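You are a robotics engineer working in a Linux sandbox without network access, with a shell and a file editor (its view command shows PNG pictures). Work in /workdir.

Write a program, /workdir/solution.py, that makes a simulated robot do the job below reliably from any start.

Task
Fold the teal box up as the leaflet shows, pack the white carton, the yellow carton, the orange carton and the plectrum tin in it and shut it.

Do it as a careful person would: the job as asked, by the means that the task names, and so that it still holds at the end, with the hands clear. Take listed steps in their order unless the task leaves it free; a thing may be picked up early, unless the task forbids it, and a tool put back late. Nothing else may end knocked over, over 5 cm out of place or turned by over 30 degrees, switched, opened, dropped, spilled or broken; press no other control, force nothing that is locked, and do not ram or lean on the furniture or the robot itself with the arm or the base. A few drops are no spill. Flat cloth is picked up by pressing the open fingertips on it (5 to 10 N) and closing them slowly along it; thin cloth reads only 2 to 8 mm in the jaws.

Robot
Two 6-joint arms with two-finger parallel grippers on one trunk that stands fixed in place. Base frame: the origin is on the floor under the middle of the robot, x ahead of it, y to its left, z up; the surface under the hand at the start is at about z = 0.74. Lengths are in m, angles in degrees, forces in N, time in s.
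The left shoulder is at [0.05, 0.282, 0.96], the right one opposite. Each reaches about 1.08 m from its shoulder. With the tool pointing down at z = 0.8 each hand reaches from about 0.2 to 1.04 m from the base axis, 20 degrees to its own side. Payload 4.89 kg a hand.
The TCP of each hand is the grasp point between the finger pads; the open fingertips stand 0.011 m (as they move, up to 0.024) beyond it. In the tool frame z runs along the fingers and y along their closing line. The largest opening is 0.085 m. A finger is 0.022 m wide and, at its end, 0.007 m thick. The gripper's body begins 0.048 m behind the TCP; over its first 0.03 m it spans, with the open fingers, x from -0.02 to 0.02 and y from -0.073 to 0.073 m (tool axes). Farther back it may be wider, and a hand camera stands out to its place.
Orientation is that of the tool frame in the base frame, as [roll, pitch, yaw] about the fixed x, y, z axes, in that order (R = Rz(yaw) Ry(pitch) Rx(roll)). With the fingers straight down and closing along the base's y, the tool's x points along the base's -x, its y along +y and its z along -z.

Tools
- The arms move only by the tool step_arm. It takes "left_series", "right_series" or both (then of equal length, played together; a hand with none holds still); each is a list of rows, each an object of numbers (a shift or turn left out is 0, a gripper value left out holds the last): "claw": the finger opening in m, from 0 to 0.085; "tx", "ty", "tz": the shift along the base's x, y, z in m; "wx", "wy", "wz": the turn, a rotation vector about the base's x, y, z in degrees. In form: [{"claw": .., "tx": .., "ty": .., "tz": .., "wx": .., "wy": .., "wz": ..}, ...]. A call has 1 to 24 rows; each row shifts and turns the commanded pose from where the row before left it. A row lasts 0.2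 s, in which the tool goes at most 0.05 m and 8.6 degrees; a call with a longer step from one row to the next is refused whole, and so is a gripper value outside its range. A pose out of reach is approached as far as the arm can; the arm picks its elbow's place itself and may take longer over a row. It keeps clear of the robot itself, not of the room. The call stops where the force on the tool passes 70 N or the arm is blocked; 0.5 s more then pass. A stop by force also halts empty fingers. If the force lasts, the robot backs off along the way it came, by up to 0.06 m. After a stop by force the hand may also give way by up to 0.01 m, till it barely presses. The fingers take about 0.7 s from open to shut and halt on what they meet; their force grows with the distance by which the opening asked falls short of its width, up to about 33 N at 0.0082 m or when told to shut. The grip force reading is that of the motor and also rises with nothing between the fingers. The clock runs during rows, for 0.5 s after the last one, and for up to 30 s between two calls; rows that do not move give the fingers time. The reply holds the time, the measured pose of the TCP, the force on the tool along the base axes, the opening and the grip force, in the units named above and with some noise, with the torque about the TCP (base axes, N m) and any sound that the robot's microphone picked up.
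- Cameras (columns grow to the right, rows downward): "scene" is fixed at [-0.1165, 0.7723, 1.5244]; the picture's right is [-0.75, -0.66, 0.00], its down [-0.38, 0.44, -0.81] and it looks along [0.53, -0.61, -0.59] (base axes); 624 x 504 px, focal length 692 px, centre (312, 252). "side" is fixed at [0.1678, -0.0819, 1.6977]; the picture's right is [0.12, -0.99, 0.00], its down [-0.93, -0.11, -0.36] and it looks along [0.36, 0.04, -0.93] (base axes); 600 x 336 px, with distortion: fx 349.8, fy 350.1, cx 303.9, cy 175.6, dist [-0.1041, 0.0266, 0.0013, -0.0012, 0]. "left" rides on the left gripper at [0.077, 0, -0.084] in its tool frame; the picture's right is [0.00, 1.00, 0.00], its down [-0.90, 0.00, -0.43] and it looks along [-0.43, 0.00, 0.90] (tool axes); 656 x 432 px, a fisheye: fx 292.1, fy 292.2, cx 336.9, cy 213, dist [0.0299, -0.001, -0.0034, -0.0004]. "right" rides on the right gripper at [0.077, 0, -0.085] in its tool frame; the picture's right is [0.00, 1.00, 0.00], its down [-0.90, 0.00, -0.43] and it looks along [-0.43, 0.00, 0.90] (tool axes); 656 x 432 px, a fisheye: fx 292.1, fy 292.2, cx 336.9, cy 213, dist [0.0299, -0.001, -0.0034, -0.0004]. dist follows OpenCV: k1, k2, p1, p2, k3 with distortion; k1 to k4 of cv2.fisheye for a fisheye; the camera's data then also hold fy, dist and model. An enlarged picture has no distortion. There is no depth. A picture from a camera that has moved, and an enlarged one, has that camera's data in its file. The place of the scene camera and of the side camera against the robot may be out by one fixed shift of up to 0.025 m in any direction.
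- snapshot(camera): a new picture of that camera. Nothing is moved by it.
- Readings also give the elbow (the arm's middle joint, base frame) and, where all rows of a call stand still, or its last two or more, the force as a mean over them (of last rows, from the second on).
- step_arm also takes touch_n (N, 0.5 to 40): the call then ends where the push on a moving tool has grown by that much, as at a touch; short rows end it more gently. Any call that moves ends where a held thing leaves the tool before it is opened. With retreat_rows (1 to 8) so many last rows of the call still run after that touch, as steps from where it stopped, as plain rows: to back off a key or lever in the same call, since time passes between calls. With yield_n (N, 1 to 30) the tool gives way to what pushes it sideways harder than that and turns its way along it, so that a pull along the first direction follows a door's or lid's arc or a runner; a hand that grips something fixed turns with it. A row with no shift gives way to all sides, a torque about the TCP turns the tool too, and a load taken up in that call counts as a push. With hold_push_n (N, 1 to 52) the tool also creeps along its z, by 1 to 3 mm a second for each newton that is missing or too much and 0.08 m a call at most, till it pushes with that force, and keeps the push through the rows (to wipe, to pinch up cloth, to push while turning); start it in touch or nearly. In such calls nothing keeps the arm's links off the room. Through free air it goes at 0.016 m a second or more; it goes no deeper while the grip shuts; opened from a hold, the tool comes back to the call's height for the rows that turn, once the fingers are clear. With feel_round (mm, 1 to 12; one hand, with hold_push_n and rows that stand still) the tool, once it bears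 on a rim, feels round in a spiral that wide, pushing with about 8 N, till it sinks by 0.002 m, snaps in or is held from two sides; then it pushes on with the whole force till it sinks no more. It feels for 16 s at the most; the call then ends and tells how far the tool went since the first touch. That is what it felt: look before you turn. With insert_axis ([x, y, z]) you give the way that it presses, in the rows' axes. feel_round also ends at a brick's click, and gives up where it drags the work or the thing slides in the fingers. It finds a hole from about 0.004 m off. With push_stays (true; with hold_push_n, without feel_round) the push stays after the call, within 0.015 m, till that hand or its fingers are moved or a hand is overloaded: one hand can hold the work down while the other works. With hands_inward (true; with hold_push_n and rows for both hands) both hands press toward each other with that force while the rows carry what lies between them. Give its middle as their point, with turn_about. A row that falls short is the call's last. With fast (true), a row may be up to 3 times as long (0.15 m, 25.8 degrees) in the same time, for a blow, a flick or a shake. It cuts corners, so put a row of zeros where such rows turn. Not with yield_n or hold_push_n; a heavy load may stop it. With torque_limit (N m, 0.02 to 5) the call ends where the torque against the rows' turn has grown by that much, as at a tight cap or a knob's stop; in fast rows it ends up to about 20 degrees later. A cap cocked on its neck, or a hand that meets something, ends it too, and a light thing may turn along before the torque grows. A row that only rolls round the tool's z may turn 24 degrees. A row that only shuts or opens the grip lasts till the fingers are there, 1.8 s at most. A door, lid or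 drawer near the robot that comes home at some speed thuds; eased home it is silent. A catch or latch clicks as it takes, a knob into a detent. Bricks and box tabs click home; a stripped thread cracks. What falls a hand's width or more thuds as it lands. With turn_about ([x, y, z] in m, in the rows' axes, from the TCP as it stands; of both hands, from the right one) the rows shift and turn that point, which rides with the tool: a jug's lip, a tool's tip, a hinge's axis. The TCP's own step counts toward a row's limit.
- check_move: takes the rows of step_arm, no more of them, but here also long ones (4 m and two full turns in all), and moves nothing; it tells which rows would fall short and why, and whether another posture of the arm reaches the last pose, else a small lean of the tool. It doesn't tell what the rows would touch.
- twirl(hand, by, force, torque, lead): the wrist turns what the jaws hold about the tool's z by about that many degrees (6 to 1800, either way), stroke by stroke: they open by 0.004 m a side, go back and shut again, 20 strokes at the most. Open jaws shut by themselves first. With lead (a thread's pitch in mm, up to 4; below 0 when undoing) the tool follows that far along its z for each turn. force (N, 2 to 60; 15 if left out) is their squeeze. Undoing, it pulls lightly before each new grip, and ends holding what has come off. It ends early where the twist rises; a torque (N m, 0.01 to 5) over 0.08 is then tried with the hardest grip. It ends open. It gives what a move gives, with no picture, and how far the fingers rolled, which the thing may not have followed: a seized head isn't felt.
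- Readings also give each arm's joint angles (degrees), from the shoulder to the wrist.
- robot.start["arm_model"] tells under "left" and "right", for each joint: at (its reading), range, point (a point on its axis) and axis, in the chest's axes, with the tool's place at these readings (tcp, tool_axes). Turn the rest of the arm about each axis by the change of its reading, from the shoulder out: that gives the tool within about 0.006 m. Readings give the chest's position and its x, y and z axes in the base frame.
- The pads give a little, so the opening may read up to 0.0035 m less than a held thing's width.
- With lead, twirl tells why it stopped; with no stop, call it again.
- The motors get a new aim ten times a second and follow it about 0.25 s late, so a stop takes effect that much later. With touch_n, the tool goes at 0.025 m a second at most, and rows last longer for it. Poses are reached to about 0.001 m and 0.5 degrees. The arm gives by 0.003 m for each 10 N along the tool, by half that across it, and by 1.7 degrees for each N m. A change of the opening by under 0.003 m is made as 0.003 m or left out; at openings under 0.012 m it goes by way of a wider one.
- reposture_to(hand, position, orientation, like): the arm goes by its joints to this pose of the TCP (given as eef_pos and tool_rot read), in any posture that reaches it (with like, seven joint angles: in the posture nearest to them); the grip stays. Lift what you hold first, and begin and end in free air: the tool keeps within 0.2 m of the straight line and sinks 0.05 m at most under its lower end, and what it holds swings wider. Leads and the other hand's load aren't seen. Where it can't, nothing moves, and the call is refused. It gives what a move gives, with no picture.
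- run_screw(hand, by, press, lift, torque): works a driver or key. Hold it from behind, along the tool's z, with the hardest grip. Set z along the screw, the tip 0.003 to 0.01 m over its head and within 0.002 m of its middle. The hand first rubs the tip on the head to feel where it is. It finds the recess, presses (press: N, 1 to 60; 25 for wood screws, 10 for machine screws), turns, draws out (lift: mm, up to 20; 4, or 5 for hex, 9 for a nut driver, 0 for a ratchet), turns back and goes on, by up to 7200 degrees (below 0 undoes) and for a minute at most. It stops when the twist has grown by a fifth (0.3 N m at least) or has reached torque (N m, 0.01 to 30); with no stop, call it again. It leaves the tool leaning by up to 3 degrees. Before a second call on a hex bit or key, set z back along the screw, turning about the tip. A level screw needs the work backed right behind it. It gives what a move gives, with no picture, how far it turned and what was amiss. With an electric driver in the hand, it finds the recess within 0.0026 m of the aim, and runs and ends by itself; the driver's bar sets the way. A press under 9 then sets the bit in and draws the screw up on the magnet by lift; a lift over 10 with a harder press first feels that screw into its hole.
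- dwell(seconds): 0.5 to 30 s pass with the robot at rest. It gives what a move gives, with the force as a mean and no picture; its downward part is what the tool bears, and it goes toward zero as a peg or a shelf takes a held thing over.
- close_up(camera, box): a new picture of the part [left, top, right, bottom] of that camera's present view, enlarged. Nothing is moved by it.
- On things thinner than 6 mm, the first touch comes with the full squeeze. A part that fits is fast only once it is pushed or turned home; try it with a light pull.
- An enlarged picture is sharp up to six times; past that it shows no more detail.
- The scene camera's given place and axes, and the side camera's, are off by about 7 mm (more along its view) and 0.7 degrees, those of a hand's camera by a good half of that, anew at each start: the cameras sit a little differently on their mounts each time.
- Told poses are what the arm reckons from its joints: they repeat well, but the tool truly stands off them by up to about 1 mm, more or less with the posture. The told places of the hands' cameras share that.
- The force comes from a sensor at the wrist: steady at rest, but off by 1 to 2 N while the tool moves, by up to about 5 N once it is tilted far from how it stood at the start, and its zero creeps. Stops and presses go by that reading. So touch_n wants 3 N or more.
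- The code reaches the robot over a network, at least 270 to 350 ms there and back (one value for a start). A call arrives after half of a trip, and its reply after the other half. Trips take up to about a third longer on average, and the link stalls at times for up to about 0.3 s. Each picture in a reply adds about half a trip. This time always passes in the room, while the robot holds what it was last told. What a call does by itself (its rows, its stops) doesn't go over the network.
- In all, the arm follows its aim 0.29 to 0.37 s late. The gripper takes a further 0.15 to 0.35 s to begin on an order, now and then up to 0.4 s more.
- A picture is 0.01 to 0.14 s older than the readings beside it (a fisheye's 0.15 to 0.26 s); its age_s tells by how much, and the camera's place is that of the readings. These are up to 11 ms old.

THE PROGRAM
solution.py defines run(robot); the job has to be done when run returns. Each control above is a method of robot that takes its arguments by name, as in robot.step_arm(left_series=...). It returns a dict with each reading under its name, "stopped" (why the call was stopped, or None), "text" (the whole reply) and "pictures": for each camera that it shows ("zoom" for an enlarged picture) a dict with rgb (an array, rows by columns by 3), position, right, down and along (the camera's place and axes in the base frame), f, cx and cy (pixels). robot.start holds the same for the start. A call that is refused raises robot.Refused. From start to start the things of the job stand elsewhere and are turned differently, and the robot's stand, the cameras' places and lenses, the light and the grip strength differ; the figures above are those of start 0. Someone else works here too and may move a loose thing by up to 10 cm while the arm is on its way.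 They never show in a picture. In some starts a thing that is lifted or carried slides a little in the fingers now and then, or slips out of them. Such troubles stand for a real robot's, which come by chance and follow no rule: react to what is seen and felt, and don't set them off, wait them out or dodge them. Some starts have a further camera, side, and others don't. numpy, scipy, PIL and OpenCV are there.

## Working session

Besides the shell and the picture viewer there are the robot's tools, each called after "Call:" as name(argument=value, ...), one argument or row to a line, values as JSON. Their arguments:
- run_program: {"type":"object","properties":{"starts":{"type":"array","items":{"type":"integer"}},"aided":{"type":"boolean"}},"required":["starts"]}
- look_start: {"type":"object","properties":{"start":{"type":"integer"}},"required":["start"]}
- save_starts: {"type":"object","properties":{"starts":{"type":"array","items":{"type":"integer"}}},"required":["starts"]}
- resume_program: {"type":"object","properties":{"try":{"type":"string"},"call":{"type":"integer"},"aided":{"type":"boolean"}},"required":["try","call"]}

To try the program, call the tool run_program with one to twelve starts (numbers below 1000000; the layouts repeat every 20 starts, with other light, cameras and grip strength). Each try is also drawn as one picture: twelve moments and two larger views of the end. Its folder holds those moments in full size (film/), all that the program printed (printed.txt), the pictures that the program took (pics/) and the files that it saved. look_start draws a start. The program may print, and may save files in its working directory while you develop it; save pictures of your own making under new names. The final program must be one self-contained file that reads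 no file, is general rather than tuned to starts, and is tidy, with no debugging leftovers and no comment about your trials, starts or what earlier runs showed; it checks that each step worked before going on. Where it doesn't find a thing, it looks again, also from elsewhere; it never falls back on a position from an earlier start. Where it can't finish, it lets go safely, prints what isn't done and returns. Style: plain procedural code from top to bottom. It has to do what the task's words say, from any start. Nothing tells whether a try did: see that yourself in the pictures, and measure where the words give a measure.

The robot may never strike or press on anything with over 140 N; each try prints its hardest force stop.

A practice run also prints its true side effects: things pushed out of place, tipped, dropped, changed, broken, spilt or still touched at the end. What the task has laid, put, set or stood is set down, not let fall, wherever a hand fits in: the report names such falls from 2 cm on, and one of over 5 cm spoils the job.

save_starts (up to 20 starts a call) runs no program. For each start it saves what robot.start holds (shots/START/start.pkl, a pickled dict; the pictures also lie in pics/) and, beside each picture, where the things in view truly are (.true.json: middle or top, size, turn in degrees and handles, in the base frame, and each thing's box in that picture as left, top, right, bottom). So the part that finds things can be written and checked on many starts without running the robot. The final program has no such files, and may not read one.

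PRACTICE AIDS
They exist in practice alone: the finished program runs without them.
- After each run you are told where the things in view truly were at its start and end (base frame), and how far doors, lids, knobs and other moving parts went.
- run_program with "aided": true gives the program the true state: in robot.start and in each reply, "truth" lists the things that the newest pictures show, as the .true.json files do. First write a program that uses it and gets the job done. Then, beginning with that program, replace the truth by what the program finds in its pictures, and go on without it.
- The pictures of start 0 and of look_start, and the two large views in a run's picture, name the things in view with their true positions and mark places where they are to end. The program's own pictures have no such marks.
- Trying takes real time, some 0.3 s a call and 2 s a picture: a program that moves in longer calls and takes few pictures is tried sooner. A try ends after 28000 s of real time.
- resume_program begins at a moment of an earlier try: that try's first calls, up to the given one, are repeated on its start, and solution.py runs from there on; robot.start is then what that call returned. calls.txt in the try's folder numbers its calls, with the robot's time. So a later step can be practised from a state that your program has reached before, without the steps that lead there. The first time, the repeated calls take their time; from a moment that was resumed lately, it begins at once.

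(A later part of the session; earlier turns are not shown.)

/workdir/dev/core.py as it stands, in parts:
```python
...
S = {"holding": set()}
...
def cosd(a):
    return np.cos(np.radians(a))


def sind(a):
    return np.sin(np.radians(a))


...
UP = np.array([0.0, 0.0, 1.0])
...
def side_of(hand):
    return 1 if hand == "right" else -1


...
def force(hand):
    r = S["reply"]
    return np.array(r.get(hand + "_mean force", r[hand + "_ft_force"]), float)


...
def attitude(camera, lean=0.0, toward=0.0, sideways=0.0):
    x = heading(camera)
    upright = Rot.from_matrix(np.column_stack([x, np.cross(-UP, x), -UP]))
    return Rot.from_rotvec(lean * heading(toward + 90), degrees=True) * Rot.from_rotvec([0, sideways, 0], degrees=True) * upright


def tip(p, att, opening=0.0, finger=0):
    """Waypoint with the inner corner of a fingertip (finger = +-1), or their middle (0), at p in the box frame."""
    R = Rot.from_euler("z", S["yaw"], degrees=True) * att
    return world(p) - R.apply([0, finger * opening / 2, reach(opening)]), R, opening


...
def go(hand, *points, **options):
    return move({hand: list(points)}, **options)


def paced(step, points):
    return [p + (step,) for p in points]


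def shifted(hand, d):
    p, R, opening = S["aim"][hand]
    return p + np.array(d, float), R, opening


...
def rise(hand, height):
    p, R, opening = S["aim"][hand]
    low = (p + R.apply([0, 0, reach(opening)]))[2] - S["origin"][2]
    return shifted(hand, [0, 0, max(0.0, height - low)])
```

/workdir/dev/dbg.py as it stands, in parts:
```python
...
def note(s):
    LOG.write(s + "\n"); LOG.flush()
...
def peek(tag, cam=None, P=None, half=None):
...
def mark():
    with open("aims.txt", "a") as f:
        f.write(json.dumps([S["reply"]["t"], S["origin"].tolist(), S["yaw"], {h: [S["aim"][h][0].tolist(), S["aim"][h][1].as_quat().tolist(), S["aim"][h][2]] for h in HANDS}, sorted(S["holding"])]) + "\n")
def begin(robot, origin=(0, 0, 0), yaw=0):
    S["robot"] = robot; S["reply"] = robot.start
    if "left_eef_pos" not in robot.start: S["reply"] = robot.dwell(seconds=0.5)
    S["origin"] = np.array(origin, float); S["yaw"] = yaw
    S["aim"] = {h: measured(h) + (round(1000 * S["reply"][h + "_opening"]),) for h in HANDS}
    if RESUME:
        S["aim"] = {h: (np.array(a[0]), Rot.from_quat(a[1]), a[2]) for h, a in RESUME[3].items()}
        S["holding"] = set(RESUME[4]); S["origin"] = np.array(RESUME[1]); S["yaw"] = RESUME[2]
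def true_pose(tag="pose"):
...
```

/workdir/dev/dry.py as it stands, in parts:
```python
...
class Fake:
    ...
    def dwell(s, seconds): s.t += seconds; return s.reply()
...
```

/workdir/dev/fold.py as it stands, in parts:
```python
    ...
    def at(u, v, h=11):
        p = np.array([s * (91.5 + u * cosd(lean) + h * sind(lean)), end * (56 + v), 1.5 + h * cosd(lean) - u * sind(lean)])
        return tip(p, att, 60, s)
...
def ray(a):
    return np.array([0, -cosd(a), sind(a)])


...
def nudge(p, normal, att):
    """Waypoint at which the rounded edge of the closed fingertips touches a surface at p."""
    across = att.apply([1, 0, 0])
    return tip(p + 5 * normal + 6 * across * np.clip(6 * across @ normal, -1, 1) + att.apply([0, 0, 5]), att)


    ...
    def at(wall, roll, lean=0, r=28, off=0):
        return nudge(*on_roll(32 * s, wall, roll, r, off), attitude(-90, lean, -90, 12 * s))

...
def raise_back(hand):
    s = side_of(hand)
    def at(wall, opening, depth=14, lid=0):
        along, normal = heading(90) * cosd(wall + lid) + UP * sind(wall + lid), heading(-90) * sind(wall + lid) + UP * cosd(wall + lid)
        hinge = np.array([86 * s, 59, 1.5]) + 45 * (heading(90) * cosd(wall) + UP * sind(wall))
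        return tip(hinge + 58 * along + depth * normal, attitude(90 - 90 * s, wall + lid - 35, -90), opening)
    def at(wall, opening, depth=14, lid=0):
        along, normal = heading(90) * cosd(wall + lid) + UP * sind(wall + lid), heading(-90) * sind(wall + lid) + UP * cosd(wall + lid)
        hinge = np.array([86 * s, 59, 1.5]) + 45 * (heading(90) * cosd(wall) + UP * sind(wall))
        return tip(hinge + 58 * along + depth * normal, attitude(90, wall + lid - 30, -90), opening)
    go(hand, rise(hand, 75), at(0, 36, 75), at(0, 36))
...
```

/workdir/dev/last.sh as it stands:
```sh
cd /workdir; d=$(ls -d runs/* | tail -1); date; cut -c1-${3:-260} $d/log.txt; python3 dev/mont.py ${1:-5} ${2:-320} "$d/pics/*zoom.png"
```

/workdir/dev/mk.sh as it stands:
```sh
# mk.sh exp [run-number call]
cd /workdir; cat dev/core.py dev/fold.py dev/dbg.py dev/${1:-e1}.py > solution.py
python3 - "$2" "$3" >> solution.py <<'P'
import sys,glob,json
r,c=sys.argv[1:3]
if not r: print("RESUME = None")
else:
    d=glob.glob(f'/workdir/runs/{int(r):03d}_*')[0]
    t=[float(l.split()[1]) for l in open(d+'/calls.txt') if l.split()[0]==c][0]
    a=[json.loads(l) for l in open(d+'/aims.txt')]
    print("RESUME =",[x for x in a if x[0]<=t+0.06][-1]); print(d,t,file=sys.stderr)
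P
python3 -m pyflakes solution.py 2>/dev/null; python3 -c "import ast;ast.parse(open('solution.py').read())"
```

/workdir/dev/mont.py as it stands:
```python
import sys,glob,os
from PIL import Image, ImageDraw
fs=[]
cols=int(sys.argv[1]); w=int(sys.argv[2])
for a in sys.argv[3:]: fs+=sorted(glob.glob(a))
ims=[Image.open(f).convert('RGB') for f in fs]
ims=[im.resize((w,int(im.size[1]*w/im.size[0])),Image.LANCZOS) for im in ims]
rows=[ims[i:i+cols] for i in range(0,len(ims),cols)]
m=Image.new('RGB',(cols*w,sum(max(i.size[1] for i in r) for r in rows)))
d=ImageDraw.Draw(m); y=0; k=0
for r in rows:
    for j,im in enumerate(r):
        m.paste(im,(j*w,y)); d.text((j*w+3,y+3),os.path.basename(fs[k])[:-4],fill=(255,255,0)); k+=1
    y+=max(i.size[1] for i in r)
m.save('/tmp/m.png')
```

```bash
cd /workdir; python3 - <<'E'
s=open('dev/fold.py').read()
a=s.index("    def at(wall, opening, depth=14, lid=0):"); b=s.index("    def at(wall, opening, depth=14, lid=0):",a+10)
s=s[:a]+s[b:]
s=s.replace("attitude(90, wall + lid - 30, -90)","attitude(-90, wall + lid - 30, -90)")
open('dev/fold.py','w').write(s)
E
sh dev/mk.sh e2 30 146;  python3 dev/dry.py 15
```

```text
14 (11, 'row 24/24', 'L smallbox', 'R smallbox')  bend:175 < fold_flap:283 < run:383
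15 (11, 'row 3/3', 'L smallbox', 'R smallbox')  bend:175 < fold_flap:283 < run:383
24 (8, 'row 24/24', 'L link-1', 'R smallbox')  bend:175 < fold_wing:277 < run:387
25 (8, 'row 3/3', 'L link-1', 'R smallbox')  bend:175 < fold_wing:277 < run:387
calls 42 time 111/workdir/runs/030_start14 286.3
```

Call:
resume_program(
  try="runs/030_start14",
  call=146,
  aided=true,
)

```text
start 14: the program ran to its end; ended at 416 s after 58 calls; force stops 0; side effects: po box is still touched; picture: runs/032_start14/film.png
truly, at the start (base frame, m): teal box middle [0.545, 0.079, 0.741], turned -90.0 degrees; white carton middle [0.551, 0.324, 0.75], turned 2.0 degrees; teal box inside top [0.546, 0.079, 0.743], turned -90.0 degrees; yellow carton middle [0.644, 0.361, 0.75], turned -96.0 degrees; orange carton middle [0.617, -0.242, 0.75], turned 21.0 degrees; plectrum tin middle [0.573, -0.141, 0.748], turned -16.0 degrees; teal box left side middle [0.545, 0.194, 0.741], turned to 0.0 degrees (shut 90.0, open 0.0); teal box left back ear middle [0.626, 0.193, 0.741], turned to 0.0 degrees (shut 90.0, open 0.0); teal box left front ear middle [0.461, 0.194, 0.741], turned to -0.0 degrees (shut 90.0, open 0.0); teal box left lid wing middle [0.706, 0.182, 0.741], turned to 0.0 degrees (shut 90.0, open 0.0); teal box right back ear middle [0.625, -0.035, 0.741], turned to 0.0 degrees (shut 90.0, open 0.0); teal box right lid wing middle [0.705, -0.025, 0.741], turned to 0.0 degrees (shut 90.0, open 0.0); teal box right side middle [0.544, -0.035, 0.741], turned to 0.0 degrees (shut 90.0, open 0.0); teal box back wall middle [0.626, 0.079, 0.741], turned to -0.0 degrees (shut 90.0, open 0.0); teal box front wall middle [0.463, 0.08, 0.741], turned to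 -0.0 degrees (shut 90.0, open 0.0); teal box right front ear middle [0.46, -0.034, 0.741], turned to -0.0 degrees (shut 90.0, open 0.0)
truly, at the end (base frame, m): teal box middle [0.489, 0.045, 0.741], turned -91.0 degrees; white carton middle [0.551, 0.324, 0.75], turned 2.0 degrees; teal box inside top [0.491, 0.045, 0.743], turned -91.0 degrees; yellow carton middle [0.644, 0.361, 0.75], turned -96.0 degrees; orange carton middle [0.617, -0.242, 0.75], turned 21.0 degrees; plectrum tin middle [0.573, -0.141, 0.748], turned -16.0 degrees; teal box left side middle [0.492, 0.137, 0.764], turned to 89.2 degrees (shut 90.0, open 0.0); teal box left back ear middle [0.549, 0.11, 0.764], turned to 85.3 degrees (shut 90.0, open 0.0); teal box inner wall middle [0.437, 0.046, 0.765], turned to 90.6 degrees (shut 90.0, open 0.0); teal box wall top middle [0.433, 0.046, 0.787], turned to 88.5 degrees (shut 90.0, open 0.0); teal box front wall middle [0.43, 0.047, 0.764], turned to 89.3 degrees (shut 90.0, open 0.0); teal box back wall middle [0.566, 0.043, 0.755], turned to 38.1 degrees (shut 90.0, open 0.0); teal box right lid wing middle [0.616, -0.045, 0.817], turned to 89.9 degrees (shut 90.0, open 0.0); teal box right back ear middle [0.545, -0.023, 0.764], turned to 86.6 degrees (shut 90.0, open 0.0); teal box right front ear middle [0.432, -0.017, 0.764], turned to 89.6 degrees (shut 90.0, open 0.0); teal box right side middle [0.487, -0.047, 0.764], turned to 89.2 degrees (shut 90.0, open 0.0)
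truly, parts that move: teal box left side turns from 90 (shut) to 0 (open) degrees: 0 at the start, 0 to 89.2 on the way, 89.2 at the end; teal box left back ear turns from 90 (shut) to 0 (open) degrees: 0 at the start, -0.6 to 156.6 on the way, 85.3 at the end; teal box left front ear turns from 90 (shut) to 0 (open) degrees: -0 at the start, -0 to 89.6 on the way, 89.6 at the end; teal box left lid wing turns from 90 (shut) to 0 (open) degrees: 0 at the start, 0 to 168 on the way, 86.9 at the end; teal box right back ear turns from 90 (shut) to 0 (open) degrees: 0 at the start, 0 to 88.8 on the way, 86.6 at the end; teal box right lid wing turns from 90 (shut) to 0 (open) degrees: 0 at the start, 0 to 95.4 on the way, 89.9 at the end; teal box right side turns from 90 (shut) to 0 (open) degrees: 0 at the start, 0 to 89.2 on the way, 89.2 at the end; teal box back wall turns from 90 (shut) to 0 (open) degrees: -0 at the start, -0.1 to 80.1 on the way, 38.1 at the end
```

```bash
cd /workdir; sh dev/last.sh 6 280
```

```text
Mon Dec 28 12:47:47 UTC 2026
t=289.0 l tip [-200.1   99.8  100. ] err [ 0.   0.  -0.4] F [-0.5 -0.1  0.4] o 0.0 
t=293.0 r tip [  0.2 -54.6  18.8] err [ 0.2  1.  -1.3] F [ 0.2 -0.   0.4] o 40.4 
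t=295.2 r tip [  0.3 -54.5  18.6] err [ 0.3  1.1 -1.2] F [ 0.6 -0.1  0.2] o 9.6 
t=297.9 r tip [  0.2 -54.6  18.8] err [ 0.3  0.9 -1. ] F [-0.2  0.5  0.1] o 9.6 
t=299.3 r tip [  0.1 -54.9  18.7] err [ 0.1  0.6 -1.4] F [-0.3  0.   0.1] o 40.4 
t=300.9 r tip [ -0.2 -55.1  74.1] err [-0.1  0.4 -1. ] F [-0.5  0.  -0.6] o 40.4 
  <pose> ([0.491, 0.041, 0.742], -90.0, 0) WT=88.5 IW=90.6 FW=89.3 LFE=89.6 RS=89.2 LS=89.2 RBE=86.5 LBE=-0.6
t=304.5 r tip [130.2 130.8  79. ] err [ 0.3  0.8 -1. ] F [-0.4  0.2  0.1] o 0.0 
t=307.7 l tip [-44.6 149.9   7.6] err [0.4 0.  0.2] F [-0.6 -0.8  3.1] o 0.0 
t=309.8 l tip [-44.5 150.1   7. ] err [ 0.4  0.1 -0.4] F [-1.3 -6.8 23.9] o 0.0 
t=312.3 r tip [ 35.  237.5   7.4] err [ 0.1 -0.2 -0.8] F [-0.1  0.9  0.6] o 36.0 | hold [-1.3 -8.8 31. ] 
t=314.3 r tip [ 34.4 237.5   4.3] err [0. 0. 0.] F [-0.2  1.   1.4] o 36.0 | hold [-1.1 -8.3 30.7] STOP stopped in row 4 (right hand): the force on the tool changed by as much as was asked; the commanded pose now l 
t=316.4 r tip [ 36.2 228.6   4.1] err [1.2 4.6 0.3] F [ 0.9 13.3  0.8] o 37.6 | hold [-1.  -9.5 31.5] 
z0 0.5 r 29.5
t=319.2 r tip [ 36.6 219.7  26.9] err [1.5 4.3 1.3] F [ 1.9 10.1  2.3] o 37.2 | hold [-0.5 -9.4 31.1] 
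  <prised> ([0.49, 0.042, 0.742], -91.0, 0) LF=39.1 LBE=-0.6 RLW=95.4 RBE=86.5 LS=89.2 IW=90.6 RS=89.2
t=327.3 r tip [ 35.3 169.2  11.3] err [0.2 0.7 1.6] F [0.9 0.8 4.4] o 36.0 | hold [-0.3 -9.1 30.8] 
  <bent> ([0.49, 0.043, 0.742], -91.0, 0) LF=167.5 RLW=95.4 LBE=-0.5 RBE=86.5 LS=89.2 RS=89.2 IW=90.6
t=330.7 r tip [ 35.5 223.9  77.3] err [ 0.4  0.5 -0.9] F [-0.3  0.7 -0.5] o 36.0 | hold [-0.2 -9.3 30.8] 
  <let go> ([0.49, 0.043, 0.742], -91.0, 0) LBE=-0.5 LF=96.4 RLW=95.4 RBE=86.5 LS=89.2 IW=90.6 RS=89.2
t=335.3 l tip [-150.4  172.9   80.2] err [ 0.   0.  -0.4] F [-0.4  0.   0.2] o 36.0 
t=338.2 r tip [ 45.3 161.1   5.7] err [ 0.2  1.2 -0.6] F [-0.7  0.5  1.8] o 0.0 
t=340.3 r tip [ 45.3 160.9   5. ] err [ 0.1  0.8 -1.3] F [ 4.2 -1.3 23.2] o 0.0 
  <pose> ([0.491, 0.043, 0.742], -91.0, 0) RLW=95.4 LF=96.4 RBE=86.5 LBE=-0.5 RS=89.2 LS=89.2 IW=90.6
t=342.9 l tip [-114.   172.1    8.3] err [ 0.3 -0.9  0.2] F [-0.3 -0.7  0.7] o 36.0 | hold [ 7.9 -3.1 30.2] 
t=344.7 l tip [-113.8  172.2    4.9] err [0. 0. 0.] F [-0.5  1.2  1.7] o 36.0 | hold [ 7.9 -3.2 30.7] STOP stopped in row 4 (left hand): the force on the tool changed by as much as was asked; the commanded pose now li 
t=346.8 l tip [-104.3  173.4    4.4] err [-3.8  0.4  0.1] F [-12.3  -3.4   2.3] o 37.2 | hold [ 8.2 -3.  30.3] 
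z0 1.1 r 31.0
t=349.6 l tip [-94.8 173.5  29. ] err [-3.3  0.7  1.7] F [-11.6  -2.5   5.1] o 37.2 | hold [ 8.  -2.7 30.2] 
  <prised> ([0.491, 0.043, 0.742], -91.0, 0) RLW=95.4 LLW=41.9 LF=96.4 LBE=-0.5 RBE=86.5 RS=89.2 LS=89.2 IW=90.6
t=357.8 l tip [-43.3 173.6  12.1] err [-0.5  0.6  0.4] F [-2.4  0.4  3. ] o 36.0 | hold [ 5.4 -1.2 30.2] 
  <bent> ([0.491, 0.043, 0.742], -91.0, 0) RLW=95.4 LLW=168.0 LF=96.4 LBE=-0.5 RBE=86.5 RS=89.2 LS=89.2 IW=90.6
t=361.9 l tip [-100.2  174.2   77.2] err [-0.6  1.3 -1. ] F [-0.4 -0.1  0.2] o 36.0 | hold [ 5.4 -1.2 30.4] 
  <let go> ([0.491, 0.043, 0.742], -91.0, 0) RLW=95.4 LF=96.4 LLW=96.7 RBE=86.5 LBE=-0.5 RS=89.2 LS=89.2 IW=90.6
t=364.3 r tip [ 42.9 159.2  73.1] err [ 0.   0.  -0.4] F [-0.1  0.5  0.5] o 0.0 
t=368.2 r tip [44.9 -0.2  6.1] err [-0.1 -0.2 -0.2] F [-0.2  0.2  1.5] o 0.0 
t=370.4 r tip [45.1  0.1  5.2] err [ 0.1 -0.1 -1.1] F [ 2.  -0.5 22.2] o 0.0 
  <pose> ([0.49, 0.043, 0.741], -91.0, 0) RS=89.2 RBE=86.5 IW=90.6 WT=88.5 FW=89.3 LLW=96.7 LBE=-0.5 LFE=89.6 LF=96.4
t=373.2 l tip [-152.3   92.7   11.1] err [-0.9  0.8 -1.4] F [0.2 0.1 0.4] o 60.0 | hold [ 2.6 -1.2 32. ] 
t=378.2 l tip [-99.9  20.8  11.4] err [-0.5  0.8 -1.1] F [0.3 0.7 0.6] o 60.0 | hold [ 3.3 -0.8 31.8] 
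  <ear round> ([0.49, 0.043, 0.741], -91.0, 0) LBE=156.6 LS=89.2 RS=89.2 RBE=86.5 IW=90.6 WT=88.5 FW=89.3 LLW=96.7 RLW=95.4
t=381.6 l tip [-94.   80.5  75.4] err [-0.6  0.6 -1.1] F [-0.1 -0.1  0.6] o 60.0 | hold [ 3.1 -0.6 31.3] 
  <ear let go> ([0.49, 0.043, 0.741], -91.0, 0) RS=89.2 RBE=86.5 IW=90.6 LBE=85.3 WT=88.5 FW=89.3 LS=89.2 LLW=96.7 LFE=89.6
t=384.6 r tip [131.  129.9  80.4] err [ 0.   0.  -0.4] F [-0.1 -0.   0.1] o 0.0 
t=390.3 l tip [-45.3   1.9   6.2] err [-0.2  1.9 -0.1] F [-0.4  0.8  1.6] o 0.0 
t=392.4 l tip [-45.5   1.5   5.5] err [-0.4  1.3 -0.8] F [-1.4  0.  24.2] o 0.0 
  <pose> ([0.49, 0.043, 0.741], -91.0, 0) LS=89.2 LBE=85.3 IW=90.6 WT=88.5 FW=89.3 RLW=95.4 RBE=86.5 RS=89.2 LLW=96.7
t=397.2 r tip [ 85.3 160.9  15.3] err [-0.7 -1.  -0.3] F [-0.4  2.2 -0.1] o 36.0 | hold [-0.9 -0.4 30. ] 
t=398.7 r tip [ 85.9 161.4  14.6] err [-0.1 -0.5 -0.9] F [2.3 2.9 0.1] o 2.9 | hold [-1.3 -0.3 30. ] 
  <pinched> ([0.49, 0.043, 0.741], -91.0, 0) RLW=90.0 LS=89.2 LBE=85.3 IW=90.6 WT=88.5 FW=89.3 LF=96.4 RBE=86.5
t=407.8 r tip [ 88.1  50.1 103.9] err [ 2.   1.5 -0.8] F [ 5.6  5.1 -1.3] o 3.2 | hold [-3.8 -6.2 31.6] 
  <up> ([0.487, 0.044, 0.741], -93.0, 0) RLW=88.7 LS=89.2 LBE=88.7 IW=90.6 WT=88.5 FW=89.3 BW=79.7 LID=8.0 LF=96.4 RBE=88.7
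t=411.5 r tip [ 85.9 110.2  89.8] err [-0.1 -1.3 -1.3] F [ 3.2 -2.  -1.3] o 2.9 | hold [-6.1 -1.  31.1] 
t=413.6 r tip [ 84.2 111.   90.9] err [-1.7 -0.3 -0.4] F [-0.7 -1.8 -0.1] o 36.0 | hold [-6.  -0.8 30.9] 
t=415.1 r tip [ 84.4  63.  128.2] err [-1.5 -0.4 -0.7] F [-0.8 -1.2 -1.1] o 36.0 | hold [-5.9 -0.6 30.5] 
  <let go> ([0.489, 0.045, 0.741], -91.0, 0) LS=89.2 LBE=85.3 IW=90.6 WT=88.5 FW=89.3 BW=38.1 RLW=89.9 RBE=86.6 RS=89.2 LLW=86.9
```

View /tmp/m.png

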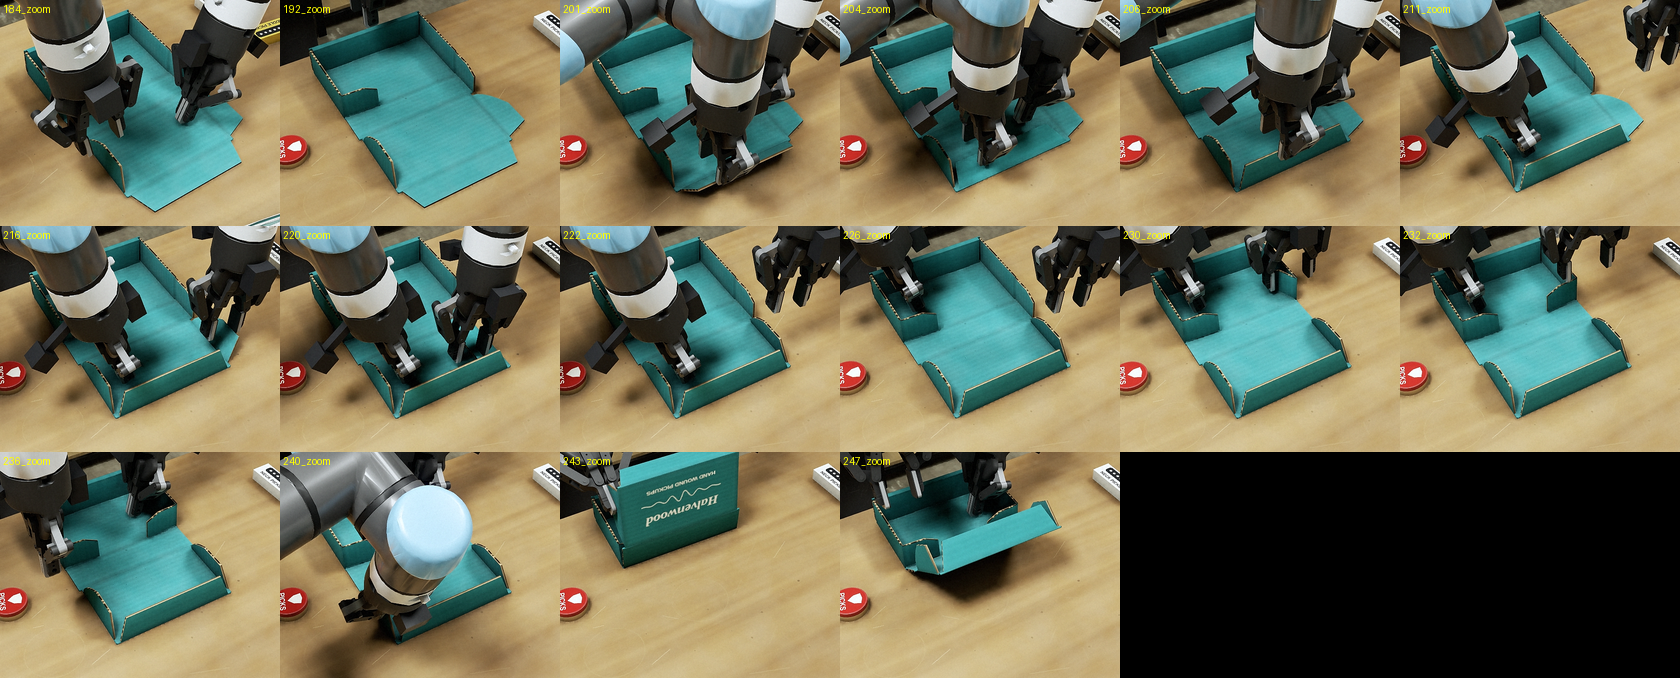

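```bash
cd /workdir; python3 - <<'E'
s=open('dev/fold.py').read()
s+='''

def hold_front(hand, push=25):
    s = side_of(hand)
    att = attitude(-90, 20, -90, 15 * s)
    axis = -UP - [0.15, 0, 0]
    go(hand, rise(hand, 75))
    go(hand, tip([55 * s, -60, 80], att), tip([55 * s, -60, 60], att), *paced(5, [tip([55 * s, -60, 52], att)]))
    go(hand, S["aim"][hand], still=4, hold_push_n=push, push_stays=True, insert_axis=axis.tolist())
    S["aim"][hand] = shifted(hand, 0.45 * push * axis)
    S["holding"].add(hand)
    mark()


def shut_lid(hand):
    s = side_of(hand)
    att = attitude(-90, 0, -90, 8 * s)
    x = 25 * s

    def behind(wall, off=0):
        return tip([x, 59 + 153 * cosd(wall) + 12.5 + off, 153 * sind(wall) - 14], att)

    def on_lid(wall, lid, r=92, off=0):
        normal = -ray(90 - wall - lid) * [1, 1, 1]
        normal = np.array([0, sind(wall + lid), -cosd(wall + lid)])
        p = np.array([x, 59, 1.5]) + 45 * ray(180 - wall) + r * ray(180 - wall - lid) + (1.5 + off) * normal
        return nudge(p, normal, att)

    first = behind(36, 12)
    go(hand, rise(hand, 160), (first[0] + [0, 0, 85],) + first[1:], first)
    go(hand, *[behind(a) for a in (40, 50, 60, 70, 80)], step=12)
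    peek("up")
    go(hand, *[on_lid(86, a) for a in (10, 25, 40, 50)], step=10)
    peek("half")
    for a in (62, 72, 80):
        go(hand, on_lid(86, a), step=5)
        peek(str(a))
    go(hand, on_lid(88, 87, 94), on_lid(90, 90, 96), step=4, still=2)
    peek("down")
    go(hand, on_lid(90, 90, 96, -5), step=4, still=10)
    peek("pressed")
    go(hand, rise(hand, 110), step=10, still=5)
    peek("let go")
'''
s=s.replace("        normal = -ray(90 - wall - lid) * [1, 1, 1]\n","")
open('dev/fold.py','w').write(s)
E
cat > dev/e2.py <<'E'
def run(robot):
    begin(robot)
    S["peekat"] = [0, 20, 50]; S["peekhalf"] = 0.16
    go("right", tip([140, 63, 160], attitude(-90)))
    hold_front("left")
    true_pose()
    shut_lid("right")
    go("left", rise("left", 100))
    robot.dwell(seconds=5)
    peek("end")
E
sh dev/mk.sh e2 32 $(tail -1 runs/032_start14/calls.txt | cut -d' ' -f1); tail -1 runs/032_start14/calls.txt; python3 dev/dry.py 15
```

```text
204 415.5 s close_up
calls 14 time 40/workdir/runs/032_start14 415.5
```

Call:
resume_program(
  try="runs/032_start14",
  call=204,
  aided=true,
)

```text
start 14: the program ran to its end; ended at 465 s after 26 calls; force stops 0; side effects: none; picture: runs/033_start14/film.png
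truly, at the start (base frame, m): teal box middle [0.545, 0.079, 0.741], turned -90.0 degrees; white carton middle [0.551, 0.324, 0.75], turned 2.0 degrees; teal box inside top [0.546, 0.079, 0.743], turned -90.0 degrees; yellow carton middle [0.644, 0.361, 0.75], turned -96.0 degrees; orange carton middle [0.617, -0.242, 0.75], turned 21.0 degrees; plectrum tin middle [0.573, -0.141, 0.748], turned -16.0 degrees; teal box left side middle [0.545, 0.194, 0.741], turned to 0.0 degrees (shut 90.0, open 0.0); teal box left back ear middle [0.626, 0.193, 0.741], turned to 0.0 degrees (shut 90.0, open 0.0); teal box left front ear middle [0.461, 0.194, 0.741], turned to -0.0 degrees (shut 90.0, open 0.0); teal box left lid wing middle [0.706, 0.182, 0.741], turned to 0.0 degrees (shut 90.0, open 0.0); teal box right back ear middle [0.625, -0.035, 0.741], turned to 0.0 degrees (shut 90.0, open 0.0); teal box right lid wing middle [0.705, -0.025, 0.741], turned to 0.0 degrees (shut 90.0, open 0.0); teal box right side middle [0.544, -0.035, 0.741], turned to 0.0 degrees (shut 90.0, open 0.0); teal box back wall middle [0.626, 0.079, 0.741], turned to -0.0 degrees (shut 90.0, open 0.0); teal box front wall middle [0.463, 0.08, 0.741], turned to -0.0 degrees (shut 90.0, open 0.0); teal box right front ear middle [0.46, -0.034, 0.741], turned to -0.0 degrees (shut 90.0, open 0.0)
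truly, at the end (base frame, m): teal box middle [0.489, 0.045, 0.741], turned -92.0 degrees; white carton middle [0.551, 0.324, 0.75], turned 2.0 degrees; teal box inside top [0.491, 0.045, 0.743], turned -92.0 degrees; yellow carton middle [0.644, 0.361, 0.75], turned -96.0 degrees; orange carton middle [0.617, -0.242, 0.75], turned 21.0 degrees; plectrum tin middle [0.573, -0.141, 0.748], turned -16.0 degrees; teal box lid flap middle [0.533, 0.043, 0.875], turned to 96.2 degrees (shut 90.0, open 0.0); teal box wall top middle [0.433, 0.046, 0.787], turned to 88.5 degrees (shut 90.0, open 0.0); teal box front wall middle [0.43, 0.046, 0.764], turned to 89.3 degrees (shut 90.0, open 0.0); teal box inner wall middle [0.437, 0.046, 0.765], turned to 90.6 degrees (shut 90.0, open 0.0); teal box left side middle [0.492, 0.136, 0.764], turned to 89.5 degrees (shut 90.0, open 0.0); teal box right lid wing middle [0.544, -0.044, 0.827], turned to 89.9 degrees (shut 90.0, open 0.0); teal box lid middle [0.563, 0.042, 0.829], turned to 53.3 degrees (shut 90.0, open 0.0); teal box right side middle [0.486, -0.047, 0.764], turned to 89.5 degrees (shut 90.0, open 0.0); teal box left lid wing middle [0.549, 0.131, 0.827], turned to 87.6 degrees (shut 90.0, open 0.0); teal box right back ear middle [0.544, -0.023, 0.764], turned to 86.7 degrees (shut 90.0, open 0.0)
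truly, parts that move: teal box left side turns from 90 (shut) to 0 (open) degrees: 0 at the start, 0 to 89.5 on the way, 89.5 at the end; teal box left back ear turns from 90 (shut) to 0 (open) degrees: 0 at the start, -0.6 to 156.6 on the way, 89.6 at the end; teal box left front ear turns from 90 (shut) to 0 (open) degrees: -0 at the start, -0 to 89.6 on the way, 89.6 at the end; teal box left lid wing turns from 90 (shut) to 0 (open) degrees: 0 at the start, 0 to 168 on the way, 87.6 at the end; teal box right back ear turns from 90 (shut) to 0 (open) degrees: 0 at the start, 0 to 90.1 on the way, 86.7 at the end; teal box right lid wing turns from 90 (shut) to 0 (open) degrees: 0 at the start, 0 to 95.4 on the way, 89.9 at the end; teal box right side turns from 90 (shut) to 0 (open) degrees: 0 at the start, 0 to 89.5 on the way, 89.5 at the end; teal box back wall turns from 90 (shut) to 0 (open) degrees: -0 at the start, -0.1 to 90.6 on the way, 90.5 at the end
```

```bash
cd /workdir; sh dev/last.sh 4 400
```

```text
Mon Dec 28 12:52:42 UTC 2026
t=417.5 r tip [138.4  62.4 159.7] err [-1.5 -0.6 -0.3] F [-0.8 -0.  -0.1] o 0.0 | hold [-6.  -1.1 30.9] 
t=419.2 l tip [-45.2  -1.7  76. ] err [ 0.   0.  -0.4] F [-0.3  0.3  0.2] o 0.0 
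t=423.0 l tip [-54.9 -58.9  52. ] err [0.1 1.2 0. ] F [0.1 0.5 1.4] o 0.0 
t=425.0 l tip [-54.2 -59.9  48. ] err [ 0.6 -0.2 -4.2] F [-0.7  0.6 17.1] o 0.0 
  <pose> ([0.489, 0.045, 0.743], -91.0, 1) LFE=89.6 WT=88.5 FW=89.3 IW=90.6 LS=89.2 RLW=89.9 LBE=85.3 BW=38.0 RS=89.2 RBE=86.6
t=429.2 r tip [ 22.8 206.8  75.1] err [-2.1 -0.5 -0.8] F [-0.7  0.1  0.4] o 0.0 | hold [-0.5 -0.  25.7] 
t=433.1 r tip [ 23.4  97.3 136. ] err [-1.6 -0.7 -0.7] F [-0.8  1.   0. ] o 0.0 | hold [-0.9 -2.3 25.6] 
  <up> ([0.489, 0.045, 0.743], -91.0, 1) LF=96.4 WT=88.5 LID=5.5 FW=89.4 IW=90.6 LS=89.1 RLW=89.9 LLW=86.9 LBE=88.3 BW=74.7
t=437.2 r tip [ 22.5   6.4 109.8] err [-1.8 -0.1 -0.2] F [-0.5  2.1  1.4] o 0.0 | hold [-0.4 -3.2 25.6] 
  <half> ([0.489, 0.045, 0.744], -91.0, 3) LID=44.0 LF=96.4 WT=88.5 FW=90.2 IW=90.6 LLW=86.9 RLW=89.9 LS=89.1 BW=90.6 RBE=90.1
t=439.7 r tip [22.2 -7.1 95.3] err [-2.  -0.7 -0.4] F [-0.4  2.   1.4] o 0.0 | hold [-1.  -2.1 25.4] 
  <62> ([0.489, 0.045, 0.744], -92.0, 2) LID=57.4 LF=96.4 WT=88.5 LLW=86.9 FW=90.1 IW=90.6 RLW=89.9 LS=89.1 BW=90.6 RS=89.2
t=442.3 r tip [ 22.7 -15.8  81.2] err [-1.5 -1.1 -0.7] F [-0.6  1.7  1.6] o 0.0 | hold [-0.6 -1.8 25.7] 
  <72> ([0.489, 0.045, 0.743], -92.0, 1) LID=68.2 LF=103.4 WT=88.5 FW=89.4 LLW=87.0 IW=90.6 RLW=89.9 LS=89.1 RFE=89.6 RS=89.1
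t=444.5 r tip [ 22.6 -20.1  69.9] err [-1.7 -0.6 -0.1] F [-0.4  1.3  2.2] o 0.0 | hold [-0.6 -1.3 24.9] 
  <80> ([0.489, 0.045, 0.742], -92.0, 1) LID=75.9 LF=102.1 WT=88.5 FW=89.4 IW=90.6 LLW=87.2 RLW=89.9 LS=89.1 RS=89.1 BW=90.6
t=448.1 r tip [ 23.3 -37.9  47.2] err [-0.9 -0.9 -0.8] F [-0.5  0.9  2. ] o 0.0 | hold [-0.3 -1.8 24. ] 
  <down> ([0.489, 0.045, 0.741], -92.0, 0) WT=88.5 LF=96.3 LID=90.1 IW=90.6 FW=89.8 RFE=89.6 RLW=89.9 LLW=87.5 LS=89.2 RS=89.2
t=452.2 r tip [ 23.1 -38.1  42.8] err [-1.1 -1.1 -0.2] F [-0.9  1.   2.4] o 0.0 | hold [-0.2 -1.7 24.1] 
  <pressed> ([0.489, 0.045, 0.742], -92.0, 0) WT=88.5 IW=90.6 LF=96.2 FW=89.8 LID=93.0 RLW=89.9 RS=89.5 LLW=87.6 LS=89.5 BW=90.5
t=456.2 r tip [ 22.6 -38.1 109.1] err [-1.6 -1.1 -0.9] F [-0.7  0.2 -0.1] o 0.0 | hold [-0.2 -1.7 24.1] 
  <let go> ([0.489, 0.045, 0.742], -92.0, 0) WT=88.5 LF=96.2 FW=89.7 IW=90.6 LLW=87.6 LS=89.5 LID=87.9 RLW=89.9 LBE=89.6 RS=89.5
t=458.3 l tip [-52.8 -60.4  96.8] err [ 0.   0.  -0.4] F [-1.   0.2  0.1] o 0.0 
  <end> ([0.489, 0.045, 0.741], -92.0, 0) LF=96.2 WT=88.5 FW=89.3 IW=90.6 LS=89.5 RLW=89.9 LID=53.3 RS=89.5 LLW=87.6 RBE=86.7
```

View /tmp/m.png

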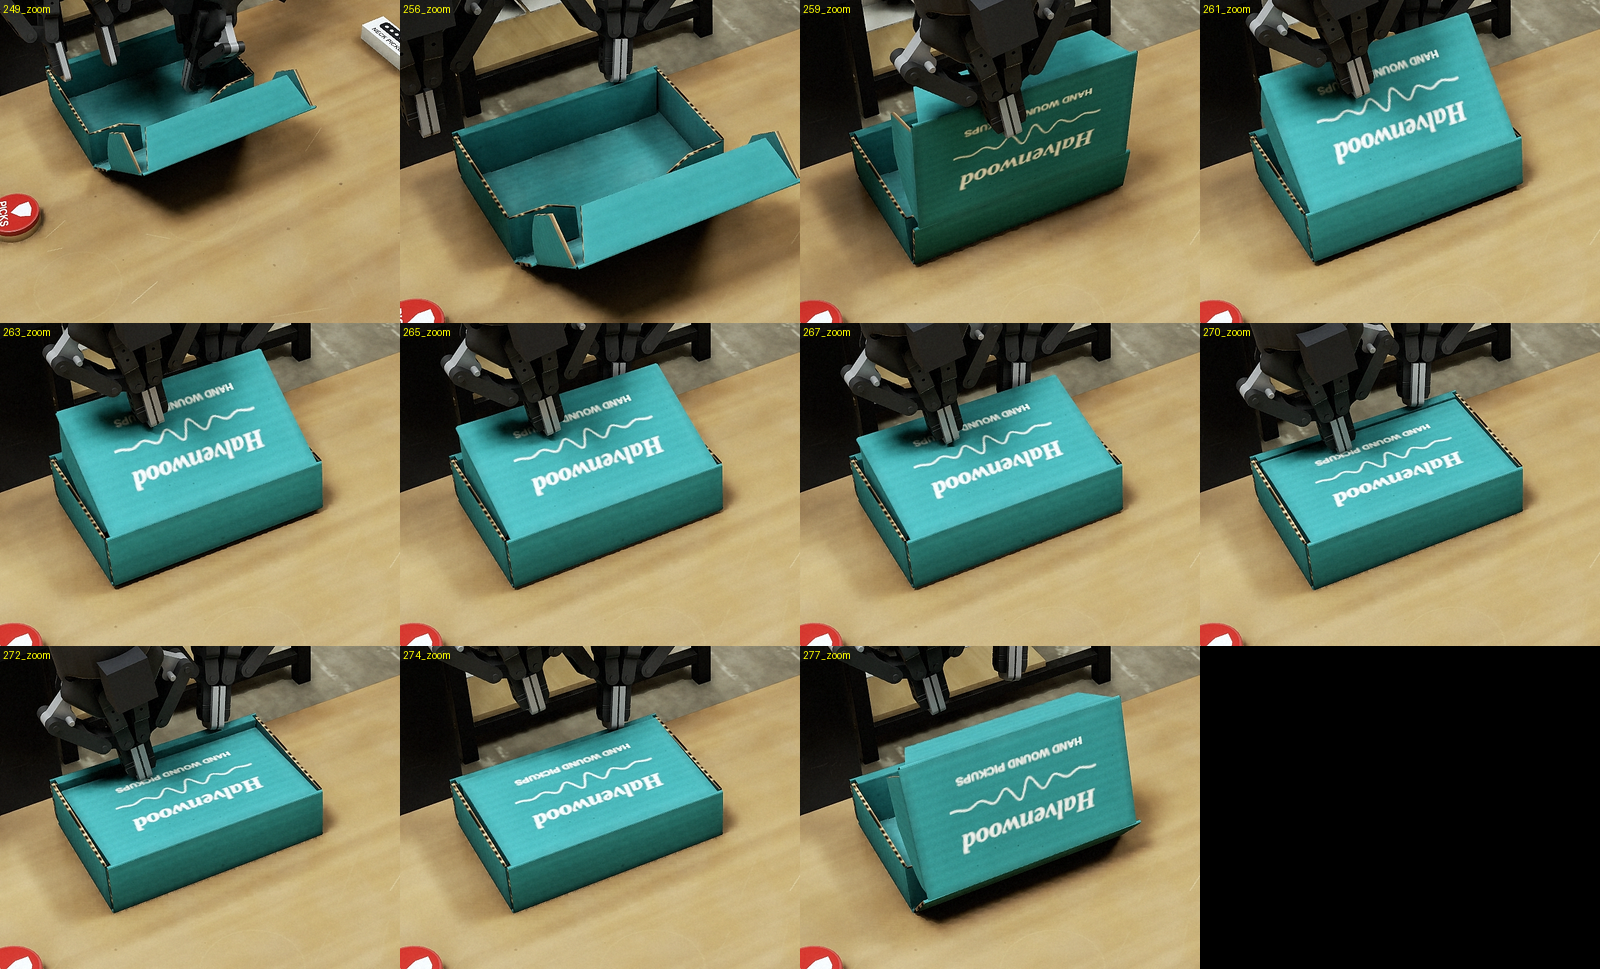

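```bash
cd /workdir; grep "452\.\|448\." runs/033_start14/calls.txt; cat > dev/e2.py <<'E'
def run(robot):
    begin(robot)
    S["peekat"] = [0, 20, 50]; S["peekhalf"] = 0.16
    go("left", rise("left", 100), shifted("left", [-40, 40, 70]))
    go("right", shifted("right", [0, 0, -6]), step=2, still=3)
    peek("hard")
    for i in range(4):
        S["reply"] = robot.dwell(seconds=30)
        note(str(force("right")))
    peek("held")
    go("right", rise("right", 190), step=10, still=5)
    peek("let go")
    robot.dwell(seconds=5)
    peek("end")
E
c=$(grep " 452.2 " runs/033_start14/calls.txt | cut -d' ' -f1); sh dev/mk.sh e2 33 $c
```

```text
222 448.1 s step_arm
223 448.5 s close_up
224 452.2 s step_arm
225 452.5 s close_up/workdir/runs/033_start14 452.2
```

Call:
resume_program(
  try="runs/033_start14",
  call=224,
  aided=true,
)

```text
start 14: the program ran to its end; ended at 594 s after 13 calls; force stops 0; side effects: none; picture: runs/034_start14/film.png
truly, at the start (base frame, m): teal box middle [0.545, 0.079, 0.741], turned -90.0 degrees; white carton middle [0.551, 0.324, 0.75], turned 2.0 degrees; teal box inside top [0.546, 0.079, 0.743], turned -90.0 degrees; yellow carton middle [0.644, 0.361, 0.75], turned -96.0 degrees; orange carton middle [0.617, -0.242, 0.75], turned 21.0 degrees; plectrum tin middle [0.573, -0.141, 0.748], turned -16.0 degrees; teal box left side middle [0.545, 0.194, 0.741], turned to 0.0 degrees (shut 90.0, open 0.0); teal box left back ear middle [0.626, 0.193, 0.741], turned to 0.0 degrees (shut 90.0, open 0.0); teal box left front ear middle [0.461, 0.194, 0.741], turned to -0.0 degrees (shut 90.0, open 0.0); teal box left lid wing middle [0.706, 0.182, 0.741], turned to 0.0 degrees (shut 90.0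, open 0.0); teal box right back ear middle [0.625, -0.035, 0.741], turned to 0.0 degrees (shut 90.0, open 0.0); teal box right lid wing middle [0.705, -0.025, 0.741], turned to 0.0 degrees (shut 90.0, open 0.0); teal box right side middle [0.544, -0.035, 0.741], turned to 0.0 degrees (shut 90.0, open 0.0); teal box back wall middle [0.626, 0.079, 0.741], turned to -0.0 degrees (shut 90.0, open 0.0); teal box front wall middle [0.463, 0.08, 0.741], turned to -0.0 degrees (shut 90.0, open 0.0); teal box right front ear middle [0.46, -0.034, 0.741], turned to -0.0 degrees (shut 90.0, open 0.0)
truly, at the end (base frame, m): teal box middle [0.489, 0.045, 0.741], turned -92.0 degrees; white carton middle [0.551, 0.324, 0.75], turned 2.0 degrees; teal box inside top [0.491, 0.045, 0.743], turned -92.0 degrees; yellow carton middle [0.644, 0.361, 0.75], turned -96.0 degrees; orange carton middle [0.617, -0.242, 0.75], turned 21.0 degrees; plectrum tin middle [0.573, -0.141, 0.748], turned -16.0 degrees; teal box lid flap middle [0.527, 0.044, 0.872], turned to 96.4 degrees (shut 90.0, open 0.0); teal box wall top middle [0.433, 0.046, 0.787], turned to 88.5 degrees (shut 90.0, open 0.0); teal box front wall middle [0.43, 0.046, 0.764], turned to 89.3 degrees (shut 90.0, open 0.0); teal box left side middle [0.492, 0.136, 0.764], turned to 89.7 degrees (shut 90.0, open 0.0); teal box inner wall middle [0.437, 0.046, 0.765], turned to 90.6 degrees (shut 90.0, open 0.0); teal box lid middle [0.56, 0.043, 0.828], turned to 56.3 degrees (shut 90.0, open 0.0); teal box right lid wing middle [0.541, -0.044, 0.826], turned to 89.9 degrees (shut 90.0, open 0.0); teal box left lid wing middle [0.546, 0.131, 0.826], turned to 87.7 degrees (shut 90.0, open 0.0); teal box left back ear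 middle [0.548, 0.109, 0.764], turned to 86.7 degrees (shut 90.0, open 0.0); teal box right side middle [0.487, -0.047, 0.764], turned to 89.7 degrees (shut 90.0, open 0.0)
truly, parts that move: teal box left side turns from 90 (shut) to 0 (open) degrees: 0 at the start, 0 to 89.7 on the way, 89.7 at the end; teal box left back ear turns from 90 (shut) to 0 (open) degrees: 0 at the start, 0 to 88.3 on the way, 86.7 at the end; teal box left front ear turns from 90 (shut) to 0 (open) degrees: -0 at the start, -0 to -0 on the way, -0 at the end; teal box left lid wing turns from 90 (shut) to 0 (open) degrees: 0 at the start, 0 to 87.7 on the way, 87.7 at the end; teal box right back ear turns from 90 (shut) to 0 (open) degrees: 0 at the start, 0 to 90.1 on the way, 89.6 at the end; teal box right lid wing turns from 90 (shut) to 0 (open) degrees: 0 at the start, 0 to 89.9 on the way, 89.9 at the end; teal box right side turns from 90 (shut) to 0 (open) degrees: 0 at the start, 0 to 89.7 on the way, 89.7 at the end; teal box back wall turns from 90 (shut) to 0 (open) degrees: -0 at the start, -0 to 90.6 on the way, 89.8 at the end
```

```bash
cd /workdir; sh dev/last.sh 4 400
```

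```text
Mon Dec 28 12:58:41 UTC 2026
t=454.1 l tip [ -91.5 -101.2  107.5] err [ 0.   0.  -0.4] F [-0.3  0.4  0.4] o 0.0 
t=456.4 r tip [ 23.  -37.9  41.8] err [-1.1 -1.   4.8] F [ 1.6 -3.1 14.5] o 0.0 
  <hard> ([0.489, 0.045, 0.741], -92.0, 0) WT=88.5 IW=90.6 LF=95.9 FW=89.3 LID=93.8 RFE=89.6 RLW=89.9 RS=89.6 BW=90.0 RBE=89.5
[-1.7 -0.9 14.5]
[-1.2  0.  12.6]
[-0.8  0.4 12. ]
[-0.6  0.5 12. ]
  <held> ([0.49, 0.045, 0.741], -92.0, 0) WT=88.5 IW=90.6 LF=105.8 FW=89.3 LID=94.6 RFE=89.6 RLW=89.9 RS=89.7 BW=89.8 RBE=89.6
t=587.2 r tip [ 23.  -38.1 189.7] err [-1.2 -1.  -0.3] F [-0.6 -0.  -0.1] o 0.0 
  <let go> ([0.489, 0.045, 0.741], -92.0, 0) LF=96.4 WT=88.5 FW=89.3 LS=89.7 IW=90.6 LID=56.3 RLW=89.9 LLW=87.7 RFE=89.6 LBE=86.7
  <end> ([0.489, 0.045, 0.741], -92.0, 0) LF=96.4 WT=88.5 FW=89.3 LS=89.7 IW=90.6 LID=56.3 RLW=89.9 LLW=87.7 RFE=89.6 LBE=86.7
```

```bash
cd /workdir; cat > dev/e2.py <<'E'
def run(robot):
    begin(robot)
    S["peekat"] = [0, 20, 50]; S["peekhalf"] = 0.13
    go("right", shifted("right", [0, 0, -6]), step=2, still=3)
    for i in range(3):
        go("right", shifted("right", [5, 0, 0]), step=2, still=3)
        peek("dragged")
    for i in range(7):
        go("right", shifted("right", [0, 0, 8]), step=2, still=3)
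        peek("up")
E
sh dev/mk.sh e2 33 224
```

```text
/workdir/runs/033_start14 452.2
```

Call:
resume_program(
  try="runs/033_start14",
  call=224,
  aided=true,
)

```text
start 14: the program ran to its end; ended at 485 s after 22 calls; force stops 0; side effects: po box front is still touched; po box roll is still touched; po box flap is still touched; picture: runs/035_start14/film.png
truly, at the start (base frame, m): teal box middle [0.545, 0.079, 0.741], turned -90.0 degrees; white carton middle [0.551, 0.324, 0.75], turned 2.0 degrees; teal box inside top [0.546, 0.079, 0.743], turned -90.0 degrees; yellow carton middle [0.644, 0.361, 0.75], turned -96.0 degrees; orange carton middle [0.617, -0.242, 0.75], turned 21.0 degrees; plectrum tin middle [0.573, -0.141, 0.748], turned -16.0 degrees; teal box left side middle [0.545, 0.194, 0.741], turned to 0.0 degrees (shut 90.0, open 0.0); teal box left back ear middle [0.626, 0.193, 0.741], turned to 0.0 degrees (shut 90.0, open 0.0); teal box left front ear middle [0.461, 0.194, 0.741], turned to -0.0 degrees (shut 90.0, open 0.0); teal box left lid wing middle [0.706, 0.182, 0.741], turned to 0.0 degrees (shut 90.0, open 0.0); teal box right back ear middle [0.625, -0.035, 0.741], turned to 0.0 degrees (shut 90.0, open 0.0); teal box right lid wing middle [0.705, -0.025, 0.741], turned to 0.0 degrees (shut 90.0, open 0.0); teal box right side middle [0.544, -0.035, 0.741], turned to 0.0 degrees (shut 90.0, open 0.0); teal box back wall middle [0.626, 0.079, 0.741], turned to -0.0 degrees (shut 90.0, open 0.0); teal box front wall middle [0.463, 0.08, 0.741], turned to -0.0 degrees (shut 90.0, open 0.0); teal box right front ear middle [0.46, -0.034, 0.741], turned to -0.0 degrees (shut 90.0, open 0.0)
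truly, at the end (base frame, m): teal box middle [0.489, 0.045, 0.742], turned -92.0 degrees; white carton middle [0.551, 0.324, 0.75], turned 2.0 degrees; teal box inside top [0.491, 0.045, 0.743], turned -92.0 degrees; yellow carton middle [0.644, 0.361, 0.75], turned -96.0 degrees; orange carton middle [0.617, -0.242, 0.75], turned 21.0 degrees; plectrum tin middle [0.573, -0.141, 0.748], turned -16.0 degrees; teal box lid flap middle [0.446, 0.046, 0.807], turned to 93.6 degrees (shut 90.0, open 0.0); teal box wall top middle [0.433, 0.046, 0.787], turned to 88.5 degrees (shut 90.0, open 0.0); teal box lid middle [0.502, 0.044, 0.805], turned to 74.6 degrees (shut 90.0, open 0.0); teal box front wall middle [0.43, 0.046, 0.764], turned to 89.4 degrees (shut 90.0, open 0.0); teal box inner wall middle [0.437, 0.046, 0.765], turned to 90.6 degrees (shut 90.0, open 0.0); teal box left lid wing middle [0.496, 0.132, 0.791], turned to 87.7 degrees (shut 90.0, open 0.0); teal box left side middle [0.492, 0.136, 0.764], turned to 89.9 degrees (shut 90.0, open 0.0); teal box right lid wing middle [0.491, -0.043, 0.791], turned to 89.9 degrees (shut 90.0, open 0.0); teal box right side middle [0.487, -0.047, 0.764], turned to 89.9 degrees (shut 90.0, open 0.0); teal box back wall middle [0.551, 0.043, 0.764], turned to 84.8 degrees (shut 90.0, open 0.0)
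truly, parts that move: teal box left side turns from 90 (shut) to 0 (open) degrees: 0 at the start, 0 to 89.9 on the way, 89.9 at the end; teal box left back ear turns from 90 (shut) to 0 (open) degrees: 0 at the start, 0 to 0 on the way, 0 at the end; teal box left front ear turns from 90 (shut) to 0 (open) degrees: -0 at the start, -0 to -0 on the way, -0 at the end; teal box left lid wing turns from 90 (shut) to 0 (open) degrees: 0 at the start, 0 to 87.7 on the way, 87.7 at the end; teal box right back ear turns from 90 (shut) to 0 (open) degrees: 0 at the start, 0 to 0 on the way, 0 at the end; teal box right lid wing turns from 90 (shut) to 0 (open) degrees: 0 at the start, 0 to 89.9 on the way, 89.9 at the end; teal box right side turns from 90 (shut) to 0 (open) degrees: 0 at the start, 0 to 89.9 on the way, 89.9 at the end; teal box back wall turns from 90 (shut) to 0 (open) degrees: -0 at the start, -0 to 90.5 on the way, 84.8 at the end
```

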